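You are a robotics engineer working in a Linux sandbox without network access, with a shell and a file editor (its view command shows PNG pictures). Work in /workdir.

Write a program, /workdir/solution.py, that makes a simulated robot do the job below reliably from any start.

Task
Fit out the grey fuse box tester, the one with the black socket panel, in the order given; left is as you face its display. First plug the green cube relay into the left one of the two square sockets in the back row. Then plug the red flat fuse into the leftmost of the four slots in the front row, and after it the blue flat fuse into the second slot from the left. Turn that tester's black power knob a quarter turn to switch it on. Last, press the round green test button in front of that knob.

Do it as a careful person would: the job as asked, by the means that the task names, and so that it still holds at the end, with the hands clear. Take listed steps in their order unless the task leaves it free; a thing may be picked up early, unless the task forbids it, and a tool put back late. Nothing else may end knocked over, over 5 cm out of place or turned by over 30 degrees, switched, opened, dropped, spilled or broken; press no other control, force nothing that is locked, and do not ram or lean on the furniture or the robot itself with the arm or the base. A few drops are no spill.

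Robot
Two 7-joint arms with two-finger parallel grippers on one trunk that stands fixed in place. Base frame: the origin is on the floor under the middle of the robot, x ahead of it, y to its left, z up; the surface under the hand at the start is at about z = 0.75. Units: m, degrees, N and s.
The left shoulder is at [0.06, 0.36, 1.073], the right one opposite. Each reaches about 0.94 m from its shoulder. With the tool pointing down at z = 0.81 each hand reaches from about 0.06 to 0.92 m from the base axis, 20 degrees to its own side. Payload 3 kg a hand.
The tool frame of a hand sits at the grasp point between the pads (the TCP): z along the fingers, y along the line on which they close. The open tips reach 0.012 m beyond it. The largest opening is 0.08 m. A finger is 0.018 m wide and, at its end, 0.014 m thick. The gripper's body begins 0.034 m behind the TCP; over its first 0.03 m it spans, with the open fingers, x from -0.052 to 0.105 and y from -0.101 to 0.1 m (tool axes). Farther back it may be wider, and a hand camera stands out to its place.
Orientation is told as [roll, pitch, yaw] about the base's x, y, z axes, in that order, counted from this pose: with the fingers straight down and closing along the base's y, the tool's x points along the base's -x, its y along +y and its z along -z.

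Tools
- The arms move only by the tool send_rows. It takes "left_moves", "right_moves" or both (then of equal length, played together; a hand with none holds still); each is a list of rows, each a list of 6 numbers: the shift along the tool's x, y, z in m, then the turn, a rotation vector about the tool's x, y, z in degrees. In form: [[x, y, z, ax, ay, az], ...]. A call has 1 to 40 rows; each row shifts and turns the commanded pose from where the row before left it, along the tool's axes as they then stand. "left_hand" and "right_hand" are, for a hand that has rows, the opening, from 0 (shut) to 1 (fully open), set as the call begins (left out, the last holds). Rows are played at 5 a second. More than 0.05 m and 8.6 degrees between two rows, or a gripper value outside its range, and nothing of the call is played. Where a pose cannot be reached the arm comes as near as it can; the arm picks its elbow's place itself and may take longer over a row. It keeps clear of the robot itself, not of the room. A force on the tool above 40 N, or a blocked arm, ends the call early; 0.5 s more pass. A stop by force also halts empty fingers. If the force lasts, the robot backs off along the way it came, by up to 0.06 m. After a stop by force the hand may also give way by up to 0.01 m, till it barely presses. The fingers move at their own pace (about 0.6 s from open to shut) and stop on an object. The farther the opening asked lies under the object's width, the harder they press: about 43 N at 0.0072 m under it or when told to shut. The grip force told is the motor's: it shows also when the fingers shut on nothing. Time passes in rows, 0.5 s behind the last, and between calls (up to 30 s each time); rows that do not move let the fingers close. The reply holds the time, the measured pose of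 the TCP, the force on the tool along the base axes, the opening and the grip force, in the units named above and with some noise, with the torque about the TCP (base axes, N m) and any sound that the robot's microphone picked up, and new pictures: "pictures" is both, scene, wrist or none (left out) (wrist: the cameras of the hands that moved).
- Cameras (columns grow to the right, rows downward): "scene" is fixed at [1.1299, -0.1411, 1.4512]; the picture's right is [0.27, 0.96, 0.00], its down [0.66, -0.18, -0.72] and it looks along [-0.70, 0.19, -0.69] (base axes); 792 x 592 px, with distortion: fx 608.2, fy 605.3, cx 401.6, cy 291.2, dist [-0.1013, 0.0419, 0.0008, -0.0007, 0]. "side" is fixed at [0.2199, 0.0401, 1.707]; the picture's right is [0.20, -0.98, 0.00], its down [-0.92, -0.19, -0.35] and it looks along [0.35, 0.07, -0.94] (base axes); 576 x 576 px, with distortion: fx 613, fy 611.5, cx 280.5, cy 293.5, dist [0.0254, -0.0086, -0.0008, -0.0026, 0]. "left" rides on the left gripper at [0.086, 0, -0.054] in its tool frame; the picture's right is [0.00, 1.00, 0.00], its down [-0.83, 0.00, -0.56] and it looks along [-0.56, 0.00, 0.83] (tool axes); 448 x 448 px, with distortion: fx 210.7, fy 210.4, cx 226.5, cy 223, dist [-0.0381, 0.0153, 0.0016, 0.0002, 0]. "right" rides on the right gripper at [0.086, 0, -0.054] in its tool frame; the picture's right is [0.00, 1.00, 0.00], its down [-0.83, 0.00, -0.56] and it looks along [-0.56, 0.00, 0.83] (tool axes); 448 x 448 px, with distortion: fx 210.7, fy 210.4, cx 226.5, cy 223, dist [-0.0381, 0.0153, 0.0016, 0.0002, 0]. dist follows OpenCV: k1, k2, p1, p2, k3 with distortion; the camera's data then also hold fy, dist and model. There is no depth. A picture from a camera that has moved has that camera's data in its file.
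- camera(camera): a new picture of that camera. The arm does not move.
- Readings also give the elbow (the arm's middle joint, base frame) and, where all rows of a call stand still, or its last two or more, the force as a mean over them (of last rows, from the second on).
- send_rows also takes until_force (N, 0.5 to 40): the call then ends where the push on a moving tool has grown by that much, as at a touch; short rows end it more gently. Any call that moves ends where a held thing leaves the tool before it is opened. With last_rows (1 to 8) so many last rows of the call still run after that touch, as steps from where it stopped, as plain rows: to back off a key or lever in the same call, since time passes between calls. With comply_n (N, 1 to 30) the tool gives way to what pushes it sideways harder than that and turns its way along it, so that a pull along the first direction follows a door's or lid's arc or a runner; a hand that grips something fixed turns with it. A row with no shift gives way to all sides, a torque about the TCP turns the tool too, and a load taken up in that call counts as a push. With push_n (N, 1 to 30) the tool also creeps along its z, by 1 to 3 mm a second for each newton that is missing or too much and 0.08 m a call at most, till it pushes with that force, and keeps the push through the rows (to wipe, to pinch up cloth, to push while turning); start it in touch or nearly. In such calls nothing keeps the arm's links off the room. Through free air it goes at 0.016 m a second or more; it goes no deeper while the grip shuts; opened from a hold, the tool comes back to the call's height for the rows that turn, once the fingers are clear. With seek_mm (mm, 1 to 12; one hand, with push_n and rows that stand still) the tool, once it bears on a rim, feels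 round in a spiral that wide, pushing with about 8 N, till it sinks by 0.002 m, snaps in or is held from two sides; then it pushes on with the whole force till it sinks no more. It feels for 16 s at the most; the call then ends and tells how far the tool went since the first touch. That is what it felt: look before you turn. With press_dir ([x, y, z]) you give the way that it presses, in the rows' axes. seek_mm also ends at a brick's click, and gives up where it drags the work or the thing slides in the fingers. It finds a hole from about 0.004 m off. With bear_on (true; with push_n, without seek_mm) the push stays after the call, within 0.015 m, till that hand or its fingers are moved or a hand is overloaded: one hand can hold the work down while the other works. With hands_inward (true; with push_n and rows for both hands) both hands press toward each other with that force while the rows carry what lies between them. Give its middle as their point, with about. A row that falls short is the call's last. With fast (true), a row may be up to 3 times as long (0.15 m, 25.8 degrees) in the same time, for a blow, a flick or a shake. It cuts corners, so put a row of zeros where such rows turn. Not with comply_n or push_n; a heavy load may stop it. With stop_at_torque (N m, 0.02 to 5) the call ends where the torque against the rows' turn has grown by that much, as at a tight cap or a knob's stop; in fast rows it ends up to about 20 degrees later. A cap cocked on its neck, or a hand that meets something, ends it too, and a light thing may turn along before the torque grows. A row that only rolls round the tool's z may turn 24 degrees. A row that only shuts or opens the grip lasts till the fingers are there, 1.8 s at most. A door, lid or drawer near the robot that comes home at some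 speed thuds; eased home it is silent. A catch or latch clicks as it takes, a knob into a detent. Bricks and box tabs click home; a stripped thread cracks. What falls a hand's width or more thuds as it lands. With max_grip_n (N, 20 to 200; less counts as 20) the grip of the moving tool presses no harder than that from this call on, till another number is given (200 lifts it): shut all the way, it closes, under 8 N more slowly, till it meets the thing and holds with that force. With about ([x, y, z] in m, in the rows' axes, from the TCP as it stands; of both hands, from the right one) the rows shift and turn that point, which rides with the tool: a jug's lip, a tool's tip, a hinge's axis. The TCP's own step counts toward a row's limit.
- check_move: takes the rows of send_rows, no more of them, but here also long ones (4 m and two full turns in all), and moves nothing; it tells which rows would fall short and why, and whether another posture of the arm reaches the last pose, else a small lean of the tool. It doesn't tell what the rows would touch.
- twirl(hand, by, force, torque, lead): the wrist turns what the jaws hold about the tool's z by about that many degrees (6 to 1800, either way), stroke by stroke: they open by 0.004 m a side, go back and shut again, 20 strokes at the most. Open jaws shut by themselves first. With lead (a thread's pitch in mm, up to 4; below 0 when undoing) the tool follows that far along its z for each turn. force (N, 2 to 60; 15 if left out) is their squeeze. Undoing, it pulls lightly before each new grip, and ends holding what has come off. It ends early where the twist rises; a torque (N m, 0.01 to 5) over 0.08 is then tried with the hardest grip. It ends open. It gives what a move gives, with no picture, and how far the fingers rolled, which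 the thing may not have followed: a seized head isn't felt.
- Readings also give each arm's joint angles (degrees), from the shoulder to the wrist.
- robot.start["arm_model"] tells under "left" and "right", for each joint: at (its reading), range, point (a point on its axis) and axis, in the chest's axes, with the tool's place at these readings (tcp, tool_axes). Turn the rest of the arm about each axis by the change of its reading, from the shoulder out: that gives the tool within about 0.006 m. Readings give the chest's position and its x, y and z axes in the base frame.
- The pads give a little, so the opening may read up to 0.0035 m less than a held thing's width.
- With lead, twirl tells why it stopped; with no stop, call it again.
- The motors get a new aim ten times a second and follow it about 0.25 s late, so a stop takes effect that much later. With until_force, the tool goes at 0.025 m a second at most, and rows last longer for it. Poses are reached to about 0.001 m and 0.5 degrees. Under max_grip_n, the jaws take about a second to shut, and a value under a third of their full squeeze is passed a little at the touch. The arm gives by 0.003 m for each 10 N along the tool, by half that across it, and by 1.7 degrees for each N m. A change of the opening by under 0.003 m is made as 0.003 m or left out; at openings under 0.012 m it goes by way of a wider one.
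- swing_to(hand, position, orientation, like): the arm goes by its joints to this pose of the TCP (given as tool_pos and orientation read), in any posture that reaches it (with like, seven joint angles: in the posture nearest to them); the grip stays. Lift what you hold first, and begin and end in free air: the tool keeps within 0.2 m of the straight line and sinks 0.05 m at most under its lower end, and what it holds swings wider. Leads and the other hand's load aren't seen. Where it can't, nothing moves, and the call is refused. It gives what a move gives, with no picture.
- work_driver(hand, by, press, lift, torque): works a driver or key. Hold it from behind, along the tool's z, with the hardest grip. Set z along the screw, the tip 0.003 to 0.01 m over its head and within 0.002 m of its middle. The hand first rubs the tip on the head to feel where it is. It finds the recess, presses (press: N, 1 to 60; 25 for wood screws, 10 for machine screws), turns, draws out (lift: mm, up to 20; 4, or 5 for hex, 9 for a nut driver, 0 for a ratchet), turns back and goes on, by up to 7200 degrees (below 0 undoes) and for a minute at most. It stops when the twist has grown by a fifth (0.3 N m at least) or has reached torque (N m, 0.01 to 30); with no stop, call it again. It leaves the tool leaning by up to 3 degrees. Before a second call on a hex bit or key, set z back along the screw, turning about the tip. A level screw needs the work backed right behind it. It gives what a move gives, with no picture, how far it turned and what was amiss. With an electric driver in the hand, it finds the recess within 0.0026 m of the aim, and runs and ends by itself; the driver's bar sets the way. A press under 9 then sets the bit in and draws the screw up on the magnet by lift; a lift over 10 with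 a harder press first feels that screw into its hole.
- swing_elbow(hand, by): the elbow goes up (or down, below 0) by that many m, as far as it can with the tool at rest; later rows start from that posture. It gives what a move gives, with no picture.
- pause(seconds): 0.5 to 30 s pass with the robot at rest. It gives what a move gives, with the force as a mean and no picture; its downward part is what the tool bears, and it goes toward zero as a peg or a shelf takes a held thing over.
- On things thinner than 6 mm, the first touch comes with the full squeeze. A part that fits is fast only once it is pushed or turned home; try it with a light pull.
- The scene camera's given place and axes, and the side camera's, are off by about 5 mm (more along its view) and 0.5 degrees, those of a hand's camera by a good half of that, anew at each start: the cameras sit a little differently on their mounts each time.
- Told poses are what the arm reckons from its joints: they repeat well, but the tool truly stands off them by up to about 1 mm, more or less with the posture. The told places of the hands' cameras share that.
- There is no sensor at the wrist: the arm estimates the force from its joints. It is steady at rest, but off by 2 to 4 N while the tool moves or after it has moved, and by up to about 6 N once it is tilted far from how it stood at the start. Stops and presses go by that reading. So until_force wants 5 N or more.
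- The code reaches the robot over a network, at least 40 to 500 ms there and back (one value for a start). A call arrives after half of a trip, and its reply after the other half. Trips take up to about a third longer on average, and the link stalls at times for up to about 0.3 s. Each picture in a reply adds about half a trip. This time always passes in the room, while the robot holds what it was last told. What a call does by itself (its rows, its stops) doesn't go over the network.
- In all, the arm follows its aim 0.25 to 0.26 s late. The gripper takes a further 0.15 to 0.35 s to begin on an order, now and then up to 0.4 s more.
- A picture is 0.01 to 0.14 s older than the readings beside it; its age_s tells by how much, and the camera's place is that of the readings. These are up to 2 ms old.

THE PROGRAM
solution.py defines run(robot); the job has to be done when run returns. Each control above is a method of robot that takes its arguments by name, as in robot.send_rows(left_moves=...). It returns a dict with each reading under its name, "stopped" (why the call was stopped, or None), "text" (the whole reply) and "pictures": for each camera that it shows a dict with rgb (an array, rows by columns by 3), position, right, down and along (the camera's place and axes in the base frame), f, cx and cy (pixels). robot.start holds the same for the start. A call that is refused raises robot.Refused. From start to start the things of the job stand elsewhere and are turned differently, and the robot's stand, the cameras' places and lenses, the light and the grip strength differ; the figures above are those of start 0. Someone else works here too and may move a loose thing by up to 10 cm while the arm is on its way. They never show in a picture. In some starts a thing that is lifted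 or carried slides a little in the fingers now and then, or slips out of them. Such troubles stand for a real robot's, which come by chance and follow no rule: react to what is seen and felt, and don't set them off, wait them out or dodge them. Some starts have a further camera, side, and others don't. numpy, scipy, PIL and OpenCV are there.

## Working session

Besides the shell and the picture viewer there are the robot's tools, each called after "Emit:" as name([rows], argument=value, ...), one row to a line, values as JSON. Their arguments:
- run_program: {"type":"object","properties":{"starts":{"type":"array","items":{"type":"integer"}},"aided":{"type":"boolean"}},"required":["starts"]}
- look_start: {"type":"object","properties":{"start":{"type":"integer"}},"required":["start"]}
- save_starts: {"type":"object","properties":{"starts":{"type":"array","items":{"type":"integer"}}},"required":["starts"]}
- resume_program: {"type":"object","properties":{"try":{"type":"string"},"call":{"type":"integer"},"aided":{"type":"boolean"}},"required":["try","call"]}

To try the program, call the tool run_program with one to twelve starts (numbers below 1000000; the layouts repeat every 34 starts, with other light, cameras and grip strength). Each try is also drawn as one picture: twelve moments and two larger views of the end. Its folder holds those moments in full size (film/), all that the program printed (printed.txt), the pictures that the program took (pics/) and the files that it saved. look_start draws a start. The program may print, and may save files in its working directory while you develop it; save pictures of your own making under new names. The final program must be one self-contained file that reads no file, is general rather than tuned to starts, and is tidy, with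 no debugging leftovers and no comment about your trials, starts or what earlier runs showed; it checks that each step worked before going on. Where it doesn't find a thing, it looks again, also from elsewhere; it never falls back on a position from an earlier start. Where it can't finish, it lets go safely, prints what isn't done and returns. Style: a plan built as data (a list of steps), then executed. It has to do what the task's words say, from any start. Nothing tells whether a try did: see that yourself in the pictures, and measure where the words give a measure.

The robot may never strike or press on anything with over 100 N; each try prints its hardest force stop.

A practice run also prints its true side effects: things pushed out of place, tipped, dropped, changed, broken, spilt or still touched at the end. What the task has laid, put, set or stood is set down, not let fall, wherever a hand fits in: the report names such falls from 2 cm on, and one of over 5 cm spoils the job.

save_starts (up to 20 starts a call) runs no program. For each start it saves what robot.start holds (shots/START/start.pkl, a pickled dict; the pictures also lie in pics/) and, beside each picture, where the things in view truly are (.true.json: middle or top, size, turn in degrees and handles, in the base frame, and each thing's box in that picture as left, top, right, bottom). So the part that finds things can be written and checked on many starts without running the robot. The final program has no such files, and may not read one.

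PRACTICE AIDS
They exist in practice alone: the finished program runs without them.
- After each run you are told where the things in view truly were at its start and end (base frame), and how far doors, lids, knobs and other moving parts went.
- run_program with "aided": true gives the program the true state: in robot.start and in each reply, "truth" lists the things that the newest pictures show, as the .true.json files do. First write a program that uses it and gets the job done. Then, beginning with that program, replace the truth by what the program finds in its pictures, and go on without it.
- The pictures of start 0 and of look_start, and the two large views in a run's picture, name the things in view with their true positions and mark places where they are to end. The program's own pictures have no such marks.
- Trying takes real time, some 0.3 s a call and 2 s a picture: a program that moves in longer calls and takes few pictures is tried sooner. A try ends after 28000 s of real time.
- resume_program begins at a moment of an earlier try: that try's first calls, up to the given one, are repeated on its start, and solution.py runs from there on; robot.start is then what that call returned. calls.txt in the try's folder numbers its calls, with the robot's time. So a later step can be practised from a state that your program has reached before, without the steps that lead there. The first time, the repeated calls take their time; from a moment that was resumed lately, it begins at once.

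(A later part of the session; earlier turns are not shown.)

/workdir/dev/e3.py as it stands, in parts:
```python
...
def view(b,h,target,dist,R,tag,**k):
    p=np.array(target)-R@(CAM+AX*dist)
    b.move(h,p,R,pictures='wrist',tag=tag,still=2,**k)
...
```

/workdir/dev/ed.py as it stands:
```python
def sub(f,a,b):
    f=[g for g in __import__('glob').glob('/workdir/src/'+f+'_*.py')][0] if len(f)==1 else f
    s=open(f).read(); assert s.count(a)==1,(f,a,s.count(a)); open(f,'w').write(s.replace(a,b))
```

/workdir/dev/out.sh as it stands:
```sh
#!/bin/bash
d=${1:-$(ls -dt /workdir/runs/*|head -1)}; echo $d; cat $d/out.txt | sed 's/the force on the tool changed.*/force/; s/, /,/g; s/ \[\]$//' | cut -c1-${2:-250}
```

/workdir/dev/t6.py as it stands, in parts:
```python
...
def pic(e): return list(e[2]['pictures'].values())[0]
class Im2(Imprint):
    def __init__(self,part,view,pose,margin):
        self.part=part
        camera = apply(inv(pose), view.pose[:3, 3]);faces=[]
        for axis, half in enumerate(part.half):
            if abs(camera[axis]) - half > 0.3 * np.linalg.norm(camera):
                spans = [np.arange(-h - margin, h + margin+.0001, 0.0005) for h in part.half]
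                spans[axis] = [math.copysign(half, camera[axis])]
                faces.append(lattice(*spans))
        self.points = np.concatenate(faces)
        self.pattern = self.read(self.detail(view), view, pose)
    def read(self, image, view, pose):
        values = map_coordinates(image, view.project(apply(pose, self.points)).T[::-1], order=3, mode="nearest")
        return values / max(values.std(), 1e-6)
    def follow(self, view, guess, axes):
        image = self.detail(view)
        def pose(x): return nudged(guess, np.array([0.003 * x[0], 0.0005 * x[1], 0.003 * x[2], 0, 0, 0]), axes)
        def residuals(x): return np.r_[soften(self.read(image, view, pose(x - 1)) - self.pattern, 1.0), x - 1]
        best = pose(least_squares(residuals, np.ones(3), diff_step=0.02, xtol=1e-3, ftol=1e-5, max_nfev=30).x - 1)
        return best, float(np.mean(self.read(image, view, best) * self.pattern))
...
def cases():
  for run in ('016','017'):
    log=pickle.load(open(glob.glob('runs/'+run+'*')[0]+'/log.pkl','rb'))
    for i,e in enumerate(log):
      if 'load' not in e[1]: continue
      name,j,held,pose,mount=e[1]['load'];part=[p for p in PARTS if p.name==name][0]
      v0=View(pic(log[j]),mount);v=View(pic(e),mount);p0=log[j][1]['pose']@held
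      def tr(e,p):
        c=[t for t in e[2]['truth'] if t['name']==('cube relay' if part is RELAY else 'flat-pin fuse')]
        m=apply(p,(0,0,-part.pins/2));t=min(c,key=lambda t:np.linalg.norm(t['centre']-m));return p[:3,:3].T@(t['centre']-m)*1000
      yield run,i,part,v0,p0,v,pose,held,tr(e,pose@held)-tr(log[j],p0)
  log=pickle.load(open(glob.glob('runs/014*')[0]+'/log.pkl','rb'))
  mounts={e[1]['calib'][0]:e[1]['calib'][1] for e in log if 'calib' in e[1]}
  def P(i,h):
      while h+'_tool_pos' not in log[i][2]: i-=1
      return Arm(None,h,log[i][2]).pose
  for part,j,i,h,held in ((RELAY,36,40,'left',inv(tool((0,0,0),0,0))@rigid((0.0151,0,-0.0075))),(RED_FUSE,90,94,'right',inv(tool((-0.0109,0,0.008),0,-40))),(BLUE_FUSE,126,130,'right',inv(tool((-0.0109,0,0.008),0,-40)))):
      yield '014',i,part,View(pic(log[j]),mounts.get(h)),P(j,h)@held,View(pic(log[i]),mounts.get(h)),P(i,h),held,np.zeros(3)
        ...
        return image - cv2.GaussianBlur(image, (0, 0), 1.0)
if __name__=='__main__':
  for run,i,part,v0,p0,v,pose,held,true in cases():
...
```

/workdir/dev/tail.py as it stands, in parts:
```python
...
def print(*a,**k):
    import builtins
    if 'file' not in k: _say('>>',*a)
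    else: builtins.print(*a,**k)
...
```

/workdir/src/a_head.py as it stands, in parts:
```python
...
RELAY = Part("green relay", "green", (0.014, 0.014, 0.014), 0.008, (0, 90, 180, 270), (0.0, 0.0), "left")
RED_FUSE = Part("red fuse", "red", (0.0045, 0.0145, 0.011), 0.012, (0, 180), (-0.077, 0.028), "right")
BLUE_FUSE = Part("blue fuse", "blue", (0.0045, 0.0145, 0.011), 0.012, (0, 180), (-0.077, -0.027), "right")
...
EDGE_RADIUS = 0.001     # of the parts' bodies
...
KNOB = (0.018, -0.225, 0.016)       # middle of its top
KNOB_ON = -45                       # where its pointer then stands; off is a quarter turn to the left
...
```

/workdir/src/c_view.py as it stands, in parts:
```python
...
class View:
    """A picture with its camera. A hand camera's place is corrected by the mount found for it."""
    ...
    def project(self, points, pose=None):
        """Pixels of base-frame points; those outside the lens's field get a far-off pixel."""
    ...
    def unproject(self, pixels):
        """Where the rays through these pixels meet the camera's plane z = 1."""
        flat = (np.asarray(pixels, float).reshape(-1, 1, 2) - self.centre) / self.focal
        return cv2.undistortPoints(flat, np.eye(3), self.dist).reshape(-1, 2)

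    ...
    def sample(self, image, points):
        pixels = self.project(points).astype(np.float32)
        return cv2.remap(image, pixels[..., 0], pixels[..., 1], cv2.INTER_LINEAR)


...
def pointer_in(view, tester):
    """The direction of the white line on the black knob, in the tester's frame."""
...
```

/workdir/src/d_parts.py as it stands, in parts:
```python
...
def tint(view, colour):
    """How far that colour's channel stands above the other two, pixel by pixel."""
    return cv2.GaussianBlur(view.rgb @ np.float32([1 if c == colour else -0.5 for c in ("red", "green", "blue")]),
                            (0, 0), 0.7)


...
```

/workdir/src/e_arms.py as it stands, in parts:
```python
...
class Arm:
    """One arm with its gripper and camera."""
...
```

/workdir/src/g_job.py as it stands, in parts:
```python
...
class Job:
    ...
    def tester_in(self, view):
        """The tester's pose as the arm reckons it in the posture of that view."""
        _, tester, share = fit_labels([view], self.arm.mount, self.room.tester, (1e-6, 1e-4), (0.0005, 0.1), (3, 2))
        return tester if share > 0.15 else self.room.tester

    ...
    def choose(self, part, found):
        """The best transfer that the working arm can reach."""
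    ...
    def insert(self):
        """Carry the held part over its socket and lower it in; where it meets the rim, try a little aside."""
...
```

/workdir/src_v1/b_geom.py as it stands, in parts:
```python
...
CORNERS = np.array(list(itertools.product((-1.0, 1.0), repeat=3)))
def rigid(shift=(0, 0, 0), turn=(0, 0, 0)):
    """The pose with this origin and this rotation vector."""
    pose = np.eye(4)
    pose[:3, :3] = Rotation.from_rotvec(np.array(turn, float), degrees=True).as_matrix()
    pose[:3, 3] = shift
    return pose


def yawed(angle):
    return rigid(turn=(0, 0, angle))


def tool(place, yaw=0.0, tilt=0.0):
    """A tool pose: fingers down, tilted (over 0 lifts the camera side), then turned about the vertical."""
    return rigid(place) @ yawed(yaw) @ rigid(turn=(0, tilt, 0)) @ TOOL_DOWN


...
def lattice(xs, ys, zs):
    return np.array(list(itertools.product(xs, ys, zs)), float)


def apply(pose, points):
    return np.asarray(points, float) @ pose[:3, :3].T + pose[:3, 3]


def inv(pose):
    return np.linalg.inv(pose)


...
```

View /workdir/m.png

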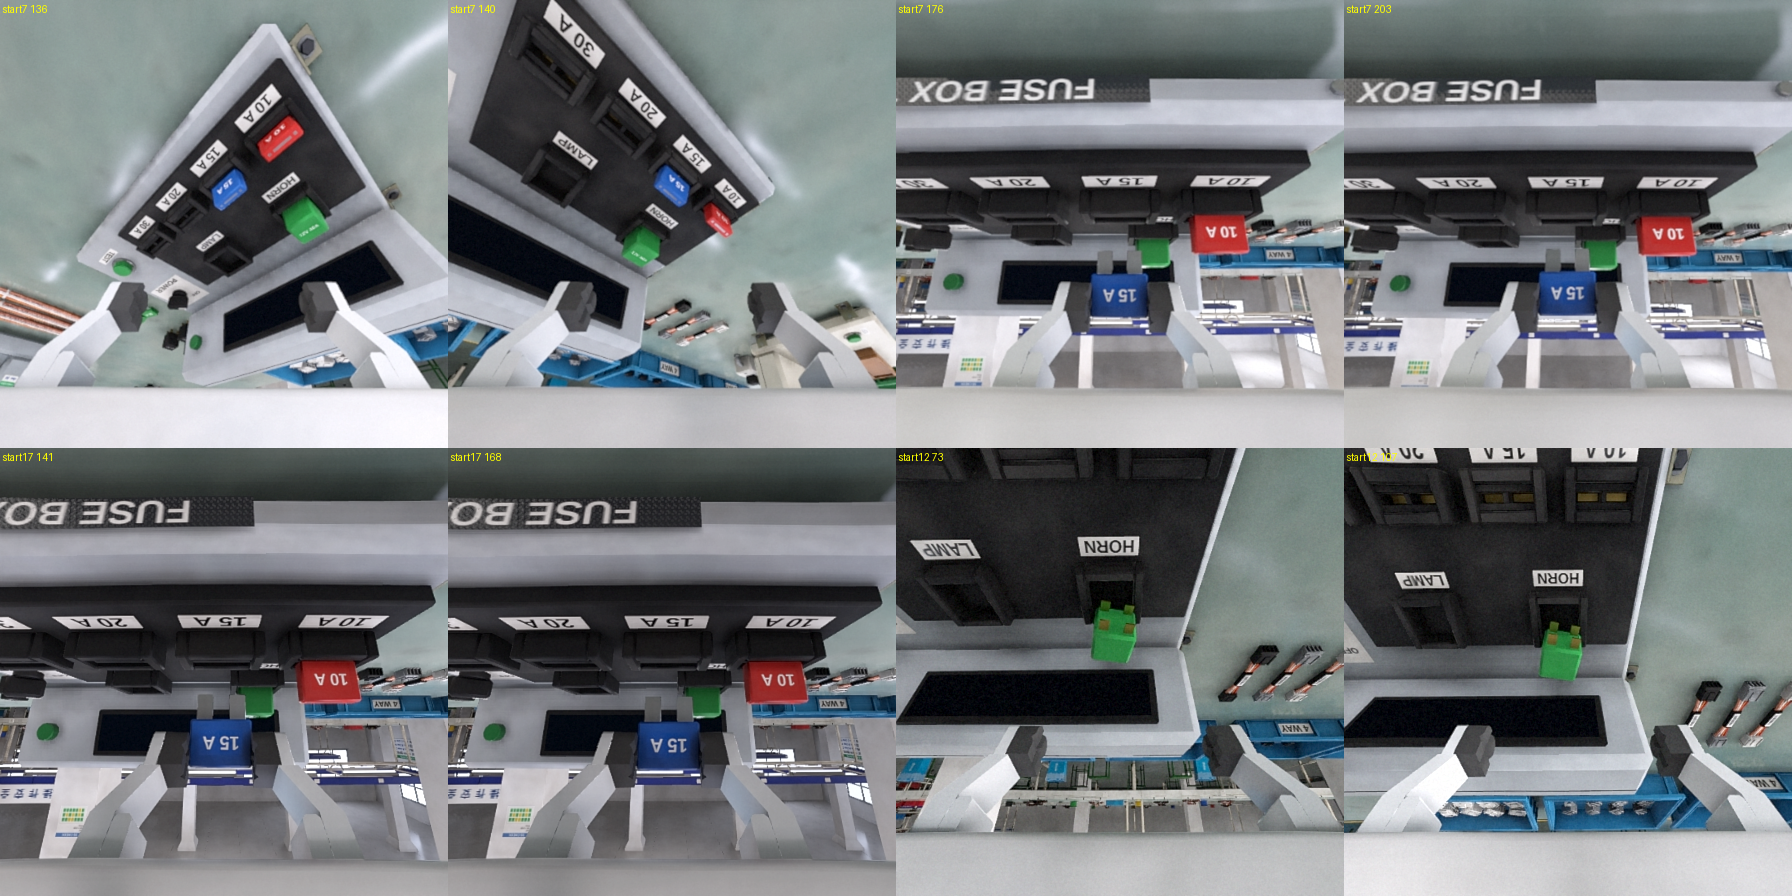

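```bash
cd /workdir; python3 - <<'E'
import sys; sys.path.insert(0,'dev')
from ed import sub
sub('d',"own - rival > 0.22 * (own + 15)","own - rival > 0.2 * own + 10")
sub('d','''def crossing(outlines):''','''def slid_by(view, part, pose, reach=22):
    """How far the part stands off that pose, across the camera's ray, and how well its shape matches there."""
    corners = view.project(apply(pose, CORNERS * (np.array(part.half) - EDGE_RADIUS / 2)))
    low, high = np.int32(corners.min(axis=0)) - 4, np.int32(corners.max(axis=0)) + 6
    shape = np.zeros((high - low)[::-1], np.uint8)
    cv2.fillConvexPoly(shape, cv2.convexHull(np.int32(16 * (corners - low))), 255, cv2.LINE_AA, 4)
    around = np.pad(np.sqrt(np.maximum(tint(view, part.colour), 0)), reach)
    around = around[low[1]:high[1] + 2 * reach, low[0]:high[0] + 2 * reach]
    _, score, _, at = cv2.minMaxLoc(cv2.matchTemplate(around, np.float32(shape), cv2.TM_CCOEFF_NORMED))
    pixel = view.project(pose[:3, 3])
    before, after = view.unproject([pixel, pixel + at - reach])
    return view.pose[:3, :2] @ (after - before) * apply(inv(view.pose), pose[:3, 3])[2], score


def crossing(outlines):''')
sub('c','''    line = lattice(np.linspace(0.005, 0.013, 9), (0,), (0,))

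    def contrast(yaw):
        frame = tester @ rigid(KNOB) @ yawed(yaw)
        strips = apply(frame, [line + (0, aside, 0) for aside in (0, 0.0033, -0.0033)])
        middle, *flanks = view.sample(view.grey, strips).mean(axis=1)
        return middle - max(flanks)

    return max(range(KNOB_ON - 15, KNOB_ON + 106, 2), key=contrast)
''','''    line = lattice(np.linspace(0.003, 0.014, 23), (0,), (0,))

    def contrast(yaw, aside):
        frame = tester @ rigid(KNOB) @ yawed(yaw)
        strips = apply(frame, [line + (0, aside + y, 0) for y in (0, 0.002, -0.002)])
        middle, *flanks = view.sample(view.grey, strips)
        return np.mean(middle - np.maximum(*flanks))

    lines = itertools.product(range(KNOB_ON - 15, KNOB_ON + 106, 2), np.linspace(-0.0025, 0.0025, 21))
    return max(lines, key=lambda at: contrast(*at))[0]
''')
E
cat > /tmp/q.py <<'E'
import re
exec(open('dev/t6.py').read().split("if __name__")[0].replace('class Im2(Imprint)','class Im2'))
def est(v,part,e):
    shift,score=slid_by(v,part,e);ray=(e-v.pose)[:3,3];w=ray*(1,1,0.05)
    return ((shift-ray*(shift@w)/(ray@w))*1000).round(1).tolist(),round(score,2)
for run,i,part,v0,p0,v,pose,held,true in cases():
    if i%2==0 or part is RELAY: print(run,i,part.name[:3],'true',true.round(1).tolist(),est(v,part,pose@held))
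for d in sorted(glob.glob('runs/018*')):
    log=pickle.load(open(d+'/log.pkl','rb'));mounts={};txt=open(d+'/out.txt').read()
    for i,e in enumerate(log):
        if 'calib' in e[1]: mounts[e[1]['calib'][0]]=e[1]['calib'][1];tester=e[1]['calib'][2]
    print(d,[(m[2],pointer_in(View(pic(log[int(m[1])]),mounts['right']),tester)) for m in re.finditer(r'#(\d+) pointer (-?\d+)',txt)][:6])
    for m in re.finditer(r'examine (\w+) fuse[^\n]*\n#\d+ choose[^\n]*\n(?:[^\n]*\n){1,3}#\d+ picked gap \S+ held (\[[^\]]*\])[^\n]*\n(?: +fit[^\n]*\n)?(?:#\d+ tester_in[^\n]*\n)?(?: +fit[^\n]*\n)?#(\d+) load slid (\[[^\]]*\]) now err (\[[^\]]*\])',txt):
        i=int(m[3]);part=RED_FUSE if m[1]=='red' else BLUE_FUSE
        held=inv(tool((0,0,0),0,-40));held[:3,3]=np.array(eval(m[2]))/1000
        j=i
        while 'right_tool_pos' not in log[j][2]: j-=1
        print('   ',i,m[1],'true z',round(eval(m[4])[2]-eval(m[5])[2],1),'old',m[4],'new',est(View(pic(log[i]),mounts['right']),part,Arm(None,'right',log[j][2]).pose@held))
E
python3 /tmp/q.py
```

```text
016 39 gre true [-0.4, -0.0, 0.3] ([0.0, 0.5, -0.0], 0.88)
016 92 red true [0.5, 0.3, 0.2] ([-0.0, -0.5, -0.0], 0.89)
016 98 red true [0.1, -0.4, 0.5] ([-0.0, -0.5, 0.5], 0.87)
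016 104 red true [0.2, 0.1, 0.5] ([-0.0, -0.5, -0.0], 0.87)
016 110 red true [0.8, -0.5, 0.5] ([-0.0, -0.5, -0.0], 0.88)
016 116 red true [0.7, -0.5, 0.4] ([-0.0, -0.5, -0.0], 0.88)
016 122 red true [0.4, -0.2, -0.1] ([-0.0, -0.5, -0.0], 0.88)
017 38 red true [0.5, -0.5, 0.7] ([-0.0, -0.5, -0.5], 0.88)
017 44 red true [0.7, -0.6, -0.2] ([-0.0, -0.5, -0.5], 0.89)
017 158 red true [1.0, 0.4, 0.2] ([-0.0, -0.5, 0.5], 0.91)
017 190 red true [2.2, -0.0, -1.2] ([-0.0, -0.5, -0.5], 0.9)
017 222 red true [0.3, 0.4, -0.2] ([-0.0, 0.0, 0.5], 0.91)
017 252 red true [0.3, -0.2, -0.2] ([-0.0, -0.5, -0.0], 0.9)
017 258 red true [0.9, -0.1, 0.9] ([-0.0, -0.5, -0.0], 0.9)
014 40 gre true [0.0, 0.0, 0.0] ([0.0, 0.5, 0.6], 0.93)
014 94 red true [0.0, 0.0, 0.0] ([0.0, 0.0, 0.0], 0.88)
014 130 blu true [0.0, 0.0, 0.0] ([0.0, 0.5, 0.5], 0.85)
runs/018_start12 [('44', 44), ('-42', -44)]
    277 red true z -0.7 old [-0.0, 1.0, 0.8] new ([-0.0, 0.5, 1.0], 0.87)
    310 blue true z 0.3 old [-0.0, 0.6, 1.5] new ([-0.0, 0.5, 1.5], 0.86)
runs/018_start17 [('42', 44), ('-40', -44)]
    91 red true z 0.5 old [0.0, -0.1, 0.6] new ([-0.0, 0.0, 0.5], 0.89)
    141 blue true z 0.1 old [-0.0, 0.2, 9.1] new ([-0.0, 0.0, 0.5], 0.84)
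    238 blue true z -0.2 old [0.0, 0.8, 0.4] new ([0.0, 0.5, 0.9], 0.85)
runs/018_start25 [('46', 44), ('-40', -44)]
    91 red true z 0.9 old [0.0, 0.1, 0.1] new ([0.0, 0.0, 0.0], 0.89)
    126 blue true z 0.5 old [0.0, 0.4, -0.1] new ([0.0, 0.5, -0.5], 0.83)
runs/018_start3 [('44', 46), ('-40', -44)]
    174 red true z -1.0 old [-0.0, -0.2, -0.1] new ([0.0, 0.0, 0.0], 0.88)
    250 blue true z -1.2 old [-0.0, -0.5, -0.9] new ([-0.0, -0.5, -1.4], 0.85)
runs/018_start5 [('44', 46), ('-34', -44), ('-36', -44), ('-36', -44), ('-34', -46), ('-36', -44)]
    91 red true z -2.5 old [-0.0, -0.2, 0.2] new ([0.0, 0.0, 0.0], 0.89)
    125 blue true z -2.3 old [-0.0, -0.4, 0.8] new ([-0.0, -0.5, 0.4], 0.84)
runs/018_start7 []
    92 red true z 0.0 old [-0.0, -0.2, 0.2] new ([0.0, 0.0, 0.0], 0.9)
    127 blue true z -0.3 old [-0.0, -0.2, -0.2] new ([0.0, 0.0, 0.0], 0.87)
    176 blue true z -0.6 old [-0.0, -1.2, 8.8] new ([0.0, 0.0, 0.0], 0.86)
    203 blue true z -0.6 old [-0.0, 2.2, 7.5] new ([-0.0, 0.0, 0.5], 0.85)
    230 blue true z 0.2 old [0.0, 1.9, 7.3] new ([-0.0, -0.0, 0.5], 0.84)
    257 blue true z -0.6 old [-0.0, -2.1, 10.3] new ([0.0, -0.0, -0.5], 0.85)
    284 blue true z -1.9 old [0.0, 2.1, 6.9] new ([0.0, -0.0, -1.5], 0.86)
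    358 blue true z 0.1 old [0.0, 1.9, 6.2] new ([0.0, 0.0, 0.0], 0.87)
    385 blue true z 0.1 old [-0.0, 1.8, 7.3] new ([0.0, 0.0, 0.0], 0.85)
    471 blue true z -0.1 old [-0.1, -1.8, 9.2] new ([-0.0, -0.5, 0.0], 0.86)
```

```bash
cd /workdir; wc -l src/*.py; cat src/a_head.py src/b_geom.py src/c_view.py
```

```text
   66 src/a_head.py
   60 src/b_geom.py
  153 src/c_view.py
  154 src/d_parts.py
  105 src/e_arms.py
  197 src/f_plan.py
  480 src/g_job.py
 1215 total
"""Fit out the fuse box tester: relay, red fuse, blue fuse, power knob, test button.

Lengths are in metres and angles in degrees. The tester's frame has its origin on the black panel in
the middle of the left relay socket, x toward the display, y to the left and z up. A part's frame has
its origin in the middle of the plastic body, with the pins along -z. Poses are 4 x 4 matrices.
"""
import itertools
import math
from dataclasses import dataclass, replace

import cv2
import numpy as np
from scipy.ndimage import gaussian_filter, map_coordinates
from scipy.optimize import least_squares
from scipy.spatial.transform import Rotation


@dataclass(frozen=True)
class Part:
    name: str
    colour: str
    half: tuple      # half sizes of the plastic body
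    pins: float      # length of the pins under the body
    fits: tuple      # turns about z in which it fits its socket
    socket: tuple    # x, y in the tester's frame
    hand: str        # the hand on whose side it lies


RELAY = Part("green relay", "green", (0.014, 0.014, 0.014), 0.008, (0, 90, 180, 270), (0.0, 0.0), "left")
RED_FUSE = Part("red fuse", "red", (0.0045, 0.0145, 0.011), 0.012, (0, 180), (-0.077, 0.028), "right")
BLUE_FUSE = Part("blue fuse", "blue", (0.0045, 0.0145, 0.011), 0.012, (0, 180), (-0.077, -0.027), "right")
PARTS = (RELAY, RED_FUSE, BLUE_FUSE)
EDGE_RADIUS = 0.001     # of the parts' bodies
TABLE_HEIGHT = 0.75     # roughly, in the base frame

# The tester and what stands round it, in the tester's frame. Boxes are (x0, x1, y0, y1, top).
TABLE_Z = -0.04
DECK = (-0.141, 0.141, -0.271, 0.071, -0.01)
PANEL = (-0.114, 0.028, -0.173, 0.06, 0.0)
TOWER = (0.07, 0.141, -0.271, 0.071, 0.09)
COLLAR_Z = 0.014
COLLARS = ([(-0.088, -0.066, 0.007 - 0.055 * i, 0.049 - 0.055 * i, COLLAR_Z) for i in range(4)]
           + [(-0.0205, 0.0205, y - 0.0205, y + 0.0205, COLLAR_Z) for y in (0.0, -0.1)])
LABELS = [(-0.098, 0.028 - 0.055 * i) for i in range(4)] + [(-0.0305, 0.0), (-0.0305, -0.1)]
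LABEL_HALF = (0.0058, 0.0183)
LABEL_Z = 0.0005
KNOB = (0.018, -0.225, 0.016)       # middle of its top
KNOB_ON = -45                       # where its pointer then stands; off is a quarter turn to the left
KNOB_GRIPS = (-22, 38)              # the yaws at which the tower leaves the hand room at the knob
BUTTON = (-0.077, -0.225, 0.001)    # middle of its top
DISPLAY = (0.075, -0.165, 0.03, 0.025, 0.062)       # x, y0, y1, z0, z1
NEIGHBOURS = [(-0.15, 0.2, 0.42, 1.0, 0.02), (0.03, 0.2, 0.42, 1.0, 0.12),      # other machines and bins
              (-0.5, 0.2, -1.0, -0.58, 0.15), (0.24, 0.6, -1.0, 1.0, 0.06)]
WORK_AREA = (-0.55, 0.2, -0.33, 0.42)               # the parts are looked for here, not among the spares
CLUTTER_Z = -0.002                  # loose things on the table stay under this level

# The hands, in the tool's frame.
FULL_GAP = 0.08
FINGER_HALF = 0.0088
FINGER_TIP = 0.0123
CAMERA = np.array([0.086, 0.0, -0.054])
CAMERA_AIM = np.array([-0.41, 0.0, 0.912])      # into the part of the picture that the fingers leave free
WRIST_FROM = -125       # yaws are counted from here on, so that no turn runs into the wrist's end
TIP_ROOM = 0.0008       # left between the fingertips and the surface under a flat part
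RELEASE = 0.007         # how much wider than a part the fingers open to let go of it
HOVER = 0.045           # height over a grasp from which the hand goes straight down


# ---------------------------------------------------------------- geometry

TOOL_DOWN = np.diag([-1.0, 1.0, -1.0, 1.0])
CORNERS = np.array(list(itertools.product((-1.0, 1.0), repeat=3)))


def rigid(shift=(0, 0, 0), turn=(0, 0, 0)):
    """The pose with this origin and this rotation vector."""
    pose = np.eye(4)
    pose[:3, :3] = Rotation.from_rotvec(np.array(turn, float), degrees=True).as_matrix()
    pose[:3, 3] = shift
    return pose


def yawed(angle):
    return rigid(turn=(0, 0, angle))


def tool(place, yaw=0.0, tilt=0.0):
    """A tool pose: fingers down, tilted (over 0 lifts the camera side), then turned about the vertical."""
    return rigid(place) @ yawed(yaw) @ rigid(turn=(0, tilt, 0)) @ TOOL_DOWN


def raised(pose, height):
    return rigid((0, 0, height)) @ pose


def nudged(pose, change, axes):
    """The pose shifted and turned about its own origin; change holds both, along the given axes."""
    moved = rigid(pose[:3, 3] + axes[:3, :3] @ change[:3], axes[:3, :3] @ change[3:])
    moved[:3, :3] = moved[:3, :3] @ pose[:3, :3]
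    return moved


def lattice(xs, ys, zs):
    return np.array(list(itertools.product(xs, ys, zs)), float)


def apply(pose, points):
    return np.asarray(points, float) @ pose[:3, :3].T + pose[:3, 3]


def inv(pose):
    return np.linalg.inv(pose)


def difference(a, b):
    """Shift and rotation vector from pose a to pose b, in a's axes."""
    d = inv(a) @ b
    return np.r_[d[:3, 3], Rotation.from_matrix(d[:3, :3]).as_rotvec(degrees=True)]


def distance(a, b):
    return float(np.linalg.norm(a[:3, 3] - b[:3, 3]))


def angle_between(a, b):
    return float(np.linalg.norm(difference(a, b)[3:]))


# ---------------------------------------------------------------- pictures

class View:
    """A picture with its camera. A hand camera's place is corrected by the mount found for it."""

    def __init__(self, picture, mount=None):
        self.rgb = np.asarray(picture["rgb"], np.float32)
        self.grey = gaussian_filter(self.rgb.mean(axis=2), 0.5)
        self.told = np.eye(4)
        self.told[:3] = np.array([picture[k] for k in ("right", "down", "along", "position")]).T
        self.pose = self.told if mount is None else self.told @ mount
        self.focal = np.array([picture["f"], picture.get("fy", picture["f"])])
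        self.centre = np.array([picture["cx"], picture["cy"]])
        self.dist = np.array(picture.get("dist", np.zeros(5)), float)

    def project(self, points, pose=None):
        """Pixels of base-frame points; those outside the lens's field get a far-off pixel."""
        local = apply(inv(self.pose if pose is None else pose), points)
        x, y = (local[..., i] / np.maximum(local[..., 2], 1e-4) for i in (0, 1))
        k1, k2, p1, p2, k3 = self.dist
        r = x * x + y * y
        radial = 1 + r * (k1 + r * (k2 + r * k3))
        bent = np.stack([x * radial + 2 * p1 * x * y + p2 * (r + 2 * x * x),
                         y * radial + 2 * p2 * x * y + p1 * (r + 2 * y * y)], axis=-1)
        return np.where((r < 3)[..., None], bent * self.focal + self.centre, -1e3)

    def unproject(self, pixels):
        """Where the rays through these pixels meet the camera's plane z = 1."""
        flat = (np.asarray(pixels, float).reshape(-1, 1, 2) - self.centre) / self.focal
        return cv2.undistortPoints(flat, np.eye(3), self.dist).reshape(-1, 2)

    def on_level(self, pixel, z):
        ray = self.pose[:3, :3] @ np.r_[self.unproject(pixel)[0], 1.0]
        return self.pose[:3, 3] + ray * (z - self.pose[2, 3]) / min(ray[2], -1e-3)

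    def inside(self, pixels, margin=2):
        return ((pixels >= margin) & (pixels <= np.array(self.grey.shape[::-1]) - 1 - margin)).all(axis=-1)

    def sample(self, image, points):
        pixels = self.project(points).astype(np.float32)
        return cv2.remap(image, pixels[..., 0], pixels[..., 1], cv2.INTER_LINEAR)


def spot_tester(view, z):
    """Best match of the black panel and its white labels on the level z: (score, tester pose)."""
    cell, half = 0.003, 230
    steps = cell * np.arange(-half, half + 1)
    middle = np.array([0.65, 0.0, z])
    grid = np.stack([*np.meshgrid(steps, steps, indexing="ij"), np.zeros((len(steps),) * 2)], axis=-1)
    level = np.sqrt(view.sample(view.grey, grid + middle))
    xs, ys = np.arange(PANEL[0] - 0.009, PANEL[1], cell), np.arange(PANEL[2] - 0.015, PANEL[3], cell)
    x, y = np.meshgrid(xs, ys, indexing="ij")
    pattern = 0.6 * ((x < PANEL[0]) | (y < PANEL[2]))
    for lx, ly in LABELS:
        pattern[(abs(x - lx) < LABEL_HALF[0]) & (abs(y - ly) < LABEL_HALF[1])] = 1.0
    pattern = gaussian_filter(pattern, 0.8).astype(np.float32)
    grain = np.random.default_rng(0).random(level.shape, np.float32)    # blank areas must match nothing

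    def match(yaw):
        turned = cv2.warpAffine(level, cv2.getRotationMatrix2D((half, half), -yaw, 1), level.shape) + grain
        _, score, _, (col, row) = cv2.minMaxLoc(cv2.matchTemplate(turned, pattern, cv2.TM_CCOEFF_NORMED))
        return score, yaw, rigid(middle) @ yawed(yaw) @ rigid((steps[row] - xs[0], steps[col] - ys[0], 0))

    _, rough, _ = max((match(yaw) for yaw in range(-60, 61, 5)), key=lambda m: m[0])
    score, _, pose = max((match(rough + d) for d in range(-3, 4)), key=lambda m: m[0])
    return score, pose


def label_rims():
    """Points on the labels' rims and the outward directions there, in the tester's frame."""
    rim = [((s, t), (s, 0, 0)) for s in (-1, 1) for t in np.linspace(-0.8, 0.8, 7)]
    rim += [((t, s), (0, s, 0)) for s in (-1, 1) for t in (-0.4, 0, 0.4)]
    points = [(*(np.multiply(at, LABEL_HALF) + label), LABEL_Z) for label in LABELS for at, _ in rim]
    return np.array(points), np.array([out for _ in LABELS for _, out in rim], float)


RIM_POINTS, RIM_OUT = label_rims()


def find_rims(view, camera, tester, reach):
    """The white-to-black steps within reach pixels of the expected rims: (pixels, normals, found)."""
    def pixels(points):
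        return view.project(apply(tester, points), camera)

    start = pixels(RIM_POINTS)
    normal = (pixels(RIM_POINTS + 1e-3 * np.cross(RIM_OUT, (0, 0, 1))) - start)[:, ::-1] * (1, -1)
    normal *= np.sign(((pixels(RIM_POINTS + 1e-3 * RIM_OUT) - start) * normal).sum(axis=1))[:, None]
    normal /= np.maximum(np.linalg.norm(normal, axis=1), 1e-9)[:, None]
    steps = np.arange(-reach, reach + 0.01, 0.25)
    line = start[:, None] + steps[None, :, None] * normal[:, None]
    profile = map_coordinates(view.grey, [line[..., 1], line[..., 0]], order=3, mode="nearest")
    fall = profile[:, :-2] - profile[:, 2:]
    peak = fall.argmax(axis=1)
    found = (peak > 0) & (peak < fall.shape[1] - 1) & view.inside(start, 5)
    found &= fall.max(axis=1) > max(6.0, 0.4 * np.percentile(fall.max(axis=1), 80))
    peak = np.clip(peak, 1, fall.shape[1] - 2)
    a, b, c = (fall[np.arange(len(peak)), peak + d] for d in (-1, 0, 1))
    offset = steps[peak + 1] + 0.125 * (a - c) / np.minimum(a - 2 * b + c, -1e-6)
    return start + offset[:, None] * normal, normal, found


def fit_labels(views, mount, tester, mount_doubt, tester_doubt, reaches):
    """Adjust a hand camera's mount and the tester's pose till the labels' rims match the views.

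    The doubts are (metres, degrees). Returns the mount, the tester and the share of rim points matched.
    """
    doubt = np.r_[np.repeat(mount_doubt, 3), np.repeat(tester_doubt, (3, 1)), 0.0003]

    def poses(x):
        d = x * doubt
        return mount @ rigid(d[:3], d[3:6]), tester @ rigid(d[6:9], (0, 0, d[9]))

    def misses(x, rims):
        m, t = poses(x)
        points = apply(t, RIM_POINTS + x[10] * doubt[10] * RIM_OUT)
        return np.concatenate([((v.project(points, v.told @ m) - at) * normal).sum(axis=1)[found]
                               for v, (at, normal, found) in zip(views, rims)])

    x = np.zeros(11)
    for reach in reaches:
        m, t = poses(x)
        rims = [find_rims(v, v.told @ m, t, reach) for v in views]
        x = least_squares(lambda x: np.r_[soften(misses(x, rims), reach / 4), 0.7 * x], x).x
    return (*poses(x), float((abs(misses(x, rims)) < 0.7).sum()) / (len(RIM_POINTS) * len(views)))


def soften(misses, scale):
    """Residuals whose squares grow only slowly beyond scale, so that outliers count little."""
    return np.sign(misses) * scale * np.sqrt(np.log1p((misses / scale) ** 2))


def pointer_in(view, tester):
    """The direction of the white line on the black knob, in the tester's frame."""
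    line = lattice(np.linspace(0.003, 0.014, 23), (0,), (0,))

    def contrast(yaw, aside):
        frame = tester @ rigid(KNOB) @ yawed(yaw)
        strips = apply(frame, [line + (0, aside + y, 0) for y in (0, 0.002, -0.002)])
        middle, *flanks = view.sample(view.grey, strips)
        return np.mean(middle - np.maximum(*flanks))

    lines = itertools.product(range(KNOB_ON - 15, KNOB_ON + 106, 2), np.linspace(-0.0025, 0.0025, 21))
    return max(lines, key=lambda at: contrast(*at))[0]


def display_in(view, tester):
    """Which spots of the display are lit."""
    x, y0, y1, z0, z1 = DISPLAY
    spots = lattice((x,), np.arange(y0, y1, 0.001), np.arange(z0, z1, 0.001))
    brightness = view.sample(view.grey, apply(tester, spots)[None])[0]
    return brightness > np.median(brightness) + 80
```

```bash
cd /workdir; cat src/d_parts.py src/e_arms.py
```

```text
# ---------------------------------------------------------------- parts in pictures

def tint(view, colour):
    """How far that colour's channel stands above the other two, pixel by pixel."""
    return cv2.GaussianBlur(view.rgb @ np.float32([1 if c == colour else -0.5 for c in ("red", "green", "blue")]),
                            (0, 0), 0.7)


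def patches(view, colour):
    """Contours of the patches of that colour."""
    red, green, blue = np.moveaxis(cv2.GaussianBlur(view.rgb, (0, 0), 0.6), 2, 0)
    own, rival = {"red": (red, np.maximum(blue, 2 * green - blue)),     # orange isn't red
                  "green": (green, np.maximum(red, blue)),
                  "blue": (blue, np.maximum(red, green))}[colour]
    mask = cv2.morphologyEx(np.uint8(own - rival > 0.2 * own + 10), cv2.MORPH_CLOSE, np.ones((3, 3)))
    contours, _ = cv2.findContours(mask, cv2.RETR_EXTERNAL, cv2.CHAIN_APPROX_NONE)
    return [c for c in contours if cv2.contourArea(c) >= 15]


def hull_area(pixels):
    return cv2.contourArea(cv2.convexHull(np.float32(pixels).reshape(-1, 2)))


def middle_of(contour):
    moments = cv2.moments(cv2.convexHull(contour))
    return np.array([moments["m10"], moments["m01"]]) / moments["m00"]


def usual_area(view, part, place):
    """About how many pixels the part covers when it rests there."""
    flat = np.sort(part.half)[::-1]
    return np.mean([hull_area(view.project(apply(rigid(place) @ yawed(a), CORNERS * flat))) for a in (0, 45, 90)])


def patch_at(view, part, place, reach):
    """The patch of the part's colour and about its size that lies nearest to a place, or None."""
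    pixel, area = view.project(place), usual_area(view, part, place)
    reach *= view.focal[0] / np.linalg.norm(place - view.pose[:3, 3])
    near = [(np.linalg.norm(middle_of(c) - pixel), c) for c in patches(view, part.colour)
            if 0.2 * area < hull_area(c) < 2.5 * area]
    return min((n for n in near if n[0] < reach), key=lambda n: n[0], default=(0, None))[1]


class Outline:
    """The rim of a patch, found to a fraction of a pixel and freed of the lens's distortion."""

    def __init__(self, view, contour, colour):
        self.view = view
        self.middle = view.unproject(middle_of(contour))[0]
        hull = cv2.convexHull(contour, clockwise=False)[:, 0].astype(float)
        along = np.r_[0, np.cumsum(np.linalg.norm(np.roll(hull, -1, axis=0) - hull, axis=1))]
        at = np.linspace(0, along[-1], 80, endpoint=False)
        rim = np.c_[tuple(np.interp(at, along, np.r_[c, c[0]]) for c in hull.T)]
        normal = (np.roll(rim, -1, axis=0) - np.roll(rim, 1, axis=0))[:, ::-1] * (1, -1)
        normal /= np.maximum(np.linalg.norm(normal, axis=1), 1e-9)[:, None]
        steps = np.arange(-2.5, 2.6, 0.25)
        line = rim[:, None] + steps[None, :, None] * normal[:, None]
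        profile = map_coordinates(tint(view, colour), [line[..., 1], line[..., 0]], order=1, mode="nearest")
        change = profile[:, :-4] - profile[:, 4:]
        weight = np.maximum(change - 0.6 * change.max(axis=1, keepdims=True), 1e-6)
        edge = rim + normal * (weight @ steps[2:-2] / weight.sum(axis=1))[:, None]
        real = np.array([abs(cv2.pointPolygonTest(contour, tuple(p), True)) < 2 for p in rim])
        self.points = view.unproject(edge)[real & view.inside(rim)]

    def misses(self, part, pose):
        """How many pixels each rim point lies outside the part's silhouette at that pose."""
        local = apply(inv(self.view.pose) @ pose, CORNERS * (np.array(part.half) - EDGE_RADIUS))
        depth = np.maximum(local[:, 2], 1e-3)
        flat = local[:, :2] / depth[:, None]
        order = cv2.convexHull(np.float32(flat), clockwise=False, returnPoints=False)[:, 0]
        corner = flat[order]
        side = np.roll(corner, -1, axis=0) - corner
        length = np.maximum((side ** 2).sum(axis=1), 1e-18)
        offset = self.points[:, None] - corner
        share = np.clip((offset * side).sum(axis=-1) / length, 0, 1)
        gap = np.linalg.norm(offset - share[..., None] * side, axis=-1).min(axis=1)
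        outside = (offset[..., 0] * side[:, 1] - offset[..., 1] * side[:, 0] > 0).any(axis=1)
        return (np.where(outside, gap, -gap) - EDGE_RADIUS / depth.mean()) * self.view.focal[0]

    def match(self, part, pose):
        """The share of the rim that lies on the part's silhouette."""
        return float((abs(self.misses(part, pose)) < 1.3).sum()) / max(len(self.points), 50)


def fit_part(part, outlines, guess, doubt, axes=np.eye(4)):
    """The pose near guess that suits the outlines best, and its cost.

    doubt tells how far the guess may be off: three shifts and three turns, along the given axes.
    """
    def residuals(x, scale):
        at = nudged(guess, x * doubt, axes)
        return np.concatenate([soften(o.misses(part, at), scale) for o in outlines] + [0.7 * x])

    x = np.zeros(6)
    for scale in (3.0, 0.7):
        result = least_squares(residuals, x, args=(scale,), ftol=1e-4, xtol=1e-4, max_nfev=25)
        x = result.x
    return nudged(guess, x * doubt, axes), result.cost


def slid_by(view, part, pose, reach=22):
    """How far the part stands off that pose, across the camera's ray, and how well its shape matches there."""
    corners = view.project(apply(pose, CORNERS * (np.array(part.half) - EDGE_RADIUS / 2)))
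    low, high = np.int32(corners.min(axis=0)) - 4, np.int32(corners.max(axis=0)) + 6
    shape = np.zeros((high - low)[::-1], np.uint8)
    cv2.fillConvexPoly(shape, cv2.convexHull(np.int32(16 * (corners - low))), 255, cv2.LINE_AA, 4)
    around = np.pad(np.sqrt(np.maximum(tint(view, part.colour), 0)), reach)
    around = around[low[1]:high[1] + 2 * reach, low[0]:high[0] + 2 * reach]
    _, score, _, at = cv2.minMaxLoc(cv2.matchTemplate(around, np.float32(shape), cv2.TM_CCOEFF_NORMED))
    pixel = view.project(pose[:3, 3])
    before, after = view.unproject([pixel, pixel + at - reach])
    return view.pose[:3, :2] @ (after - before) * apply(inv(view.pose), pose[:3, 3])[2], score


def crossing(outlines):
    """The point nearest to the rays through the outlines' middles."""
    rays = [o.view.pose[:3, :3] @ np.r_[o.middle, 1.0] for o in outlines]
    across = [np.eye(3) - np.outer(r, r) / (r @ r) for r in rays]
    return np.linalg.lstsq(sum(across), sum(a @ o.view.pose[:3, 3] for a, o in zip(across, outlines)), rcond=None)[0]


def body_pose(part, outlines):
    """The pose of the part's body from two or more outlines; which way the pins point is left open."""
    place = rigid(crossing(outlines))
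    if part is RELAY:
        level = [yawed(a) for a in (0, 30, 60)]
    else:
        level = [yawed(a) @ rigid(turn=t) for t in ((0, 90, 0), (90, 0, 0), (0, 0, 0)) for a in (0, 45, 90, 135)]
    best = min((fit_part(part, outlines, place @ s, (0.01, 0.01, 0.01, 1, 1, 40)) for s in level), key=lambda f: f[1])
    if min(o.match(part, best[0]) for o in outlines) > 0.8:
        return best[0]
    askew = [rigid(turn=t) for t in Rotation.random(12, random_state=0).as_rotvec(degrees=True)]
    free = min((fit_part(part, outlines, s, (0.01, 0.01, 0.01, 40, 40, 40))
                for s in [best[0]] + [place @ a for a in askew]), key=lambda f: f[1])
    return free[0] if free[1] < 0.6 * best[1] else best[0]


def pin_box(part):
    """The corners of the space that the pins take."""
    return CORNERS * (*part.half[:2], part.pins / 2) - (0, 0, part.half[2] + part.pins / 2)


def pin_texture(part, pose, views):
    """How busy the pictures are where the pins would show beside the body."""
    found = []
    for view in views:
        mask = np.zeros(view.grey.shape, np.uint8)
        for corners, value in ((pin_box(part), 1), (CORNERS * (np.array(part.half) + 0.0025), 0)):
            cv2.fillConvexPoly(mask, cv2.convexHull(np.int32(np.round(view.project(apply(pose, corners))))), value)
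        smooth = np.log(cv2.GaussianBlur(view.rgb, (0, 0), 0.8) + 20)
        found.extend(np.linalg.norm(np.concatenate(np.gradient(smooth, axis=(0, 1)), axis=2)[mask > 0], axis=1))
    return float(np.sum(found)) / (len(found) + 60)


# ---------------------------------------------------------------- arms

class Trouble(Exception):
    """Something did not go as it should; the step may be tried again."""


def heading(pose):
    """A tool pose's turn about the vertical, within the wrist's range, and its lean from straight down."""
    turn = pose @ TOOL_DOWN
    yaw = math.degrees(math.atan2(turn[1, 0] - turn[0, 1], turn[0, 0] + turn[1, 1]))
    yaw = (yaw - WRIST_FROM) % 360 + WRIST_FROM
    return yaw, difference(yawed(yaw), turn)[3:]


def between(a, b, step=0.03, turn=7.0):
    """Tool poses on the straight way from a (left out) to b."""
    (yaw_a, lean_a), (yaw_b, lean_b) = heading(a), heading(b)
    count = max(1, math.ceil(distance(a, b) / step),
                math.ceil((abs(yaw_b - yaw_a) + np.linalg.norm(lean_b - lean_a)) / turn))
    return [rigid(a[:3, 3] + s * (b[:3, 3] - a[:3, 3])) @ yawed(yaw_a + s * (yaw_b - yaw_a))
            @ rigid(turn=lean_a + s * (lean_b - lean_a)) @ TOOL_DOWN for s in np.arange(1, count + 1) / count]


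def rows_through(poses, step=0.03, turn=7.0):
    fine = poses[:1] + [p for a, b in zip(poses, poses[1:]) for p in between(a, b, step, turn)]
    return [difference(a, b).tolist() for a, b in zip(fine, fine[1:])]


class Arm:
    """One arm with its gripper and camera."""

    def __init__(self, robot, name, readings):
        self.robot, self.name = robot, name
        self.readings = readings        # shared by both arms
        self.rest_joints = list(readings[name + "_joint angles"])
        self.mount = None

    @property
    def pose(self):
        turn = Rotation.from_euler("xyz", self.readings[self.name + "_orientation"], degrees=True)
        return rigid(self.readings[self.name + "_tool_pos"], turn.as_rotvec(degrees=True)) @ TOOL_DOWN

    @property
    def gap(self):
        return self.readings[self.name + "_finger_gap"]

    def call(self, control, **arguments):
        try:
            reply = getattr(self.robot, control)(**arguments)
        except self.robot.Refused as refusal:
            raise Trouble(f"{control} was refused: {refusal}") from refusal
        self.readings.update(reply)
        return reply

    def play(self, rows, gap=None, **options):
        """Play rows. True if they ended at the touch that until_force asks for."""
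        if gap is not None:
            options[self.name + "_hand"] = gap / FULL_GAP
        for first in range(0, len(rows), 40):
            stopped = self.call("send_rows", **{self.name + "_moves": rows[first:first + 40]}, **options)["stopped"]
            if stopped and "as much as was asked" in stopped:
                return True
            if stopped:
                raise Trouble(f"the {self.name} hand was stopped: {stopped}")
        return False

    def move(self, *poses, step=0.03, turn=7.0, **options):
        """Go through the poses. True if a touch ended the move."""
        if self.play(rows_through([self.pose, *poses], step, turn), **options):
            return True
        if distance(self.pose, poses[-1]) > 0.015 or angle_between(self.pose, poses[-1]) > 5:
            raise Trouble(f"the {self.name} hand fell short of a pose")
        return False

    def settle(self, pose):
        """Take out what a move has left over."""
        for _ in range(2):
            if distance(self.pose, pose) > 0.0003 or angle_between(self.pose, pose) > 0.4:
                self.move(pose)

    def feel(self, pose, force=6, step=0.004):
        """Go slowly toward a pose. True if something was touched on the way."""
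        return self.move(pose, step=step, until_force=force)

    def wait(self, rows=1, **options):
        self.play([[0.0] * 6] * rows, **options)

    def set_gap(self, gap, grip_force=200):
        self.wait(7, gap=min(gap, FULL_GAP), max_grip_n=grip_force)

    def reaches(self, poses):
        """Whether rows would take the tool through these poses."""
        rows = rows_through([self.pose, *poses], step=0.15, turn=25.0)
        return len(rows) <= 40 and "fall short" not in self.call("check_move", **{self.name + "_moves": rows})["text"]

    def swing(self, pose):
        """Go to a pose by the joints, back into a posture like the first."""
        orientation = Rotation.from_matrix((pose @ TOOL_DOWN)[:3, :3]).as_euler("xyz", degrees=True)
        self.call("swing_to", hand=self.name, position=pose[:3, 3].tolist(), orientation=orientation.tolist(),
                  like=self.rest_joints)

    def look(self):
        return View(self.call("camera", camera=self.name)["pictures"][self.name], self.mount)
```

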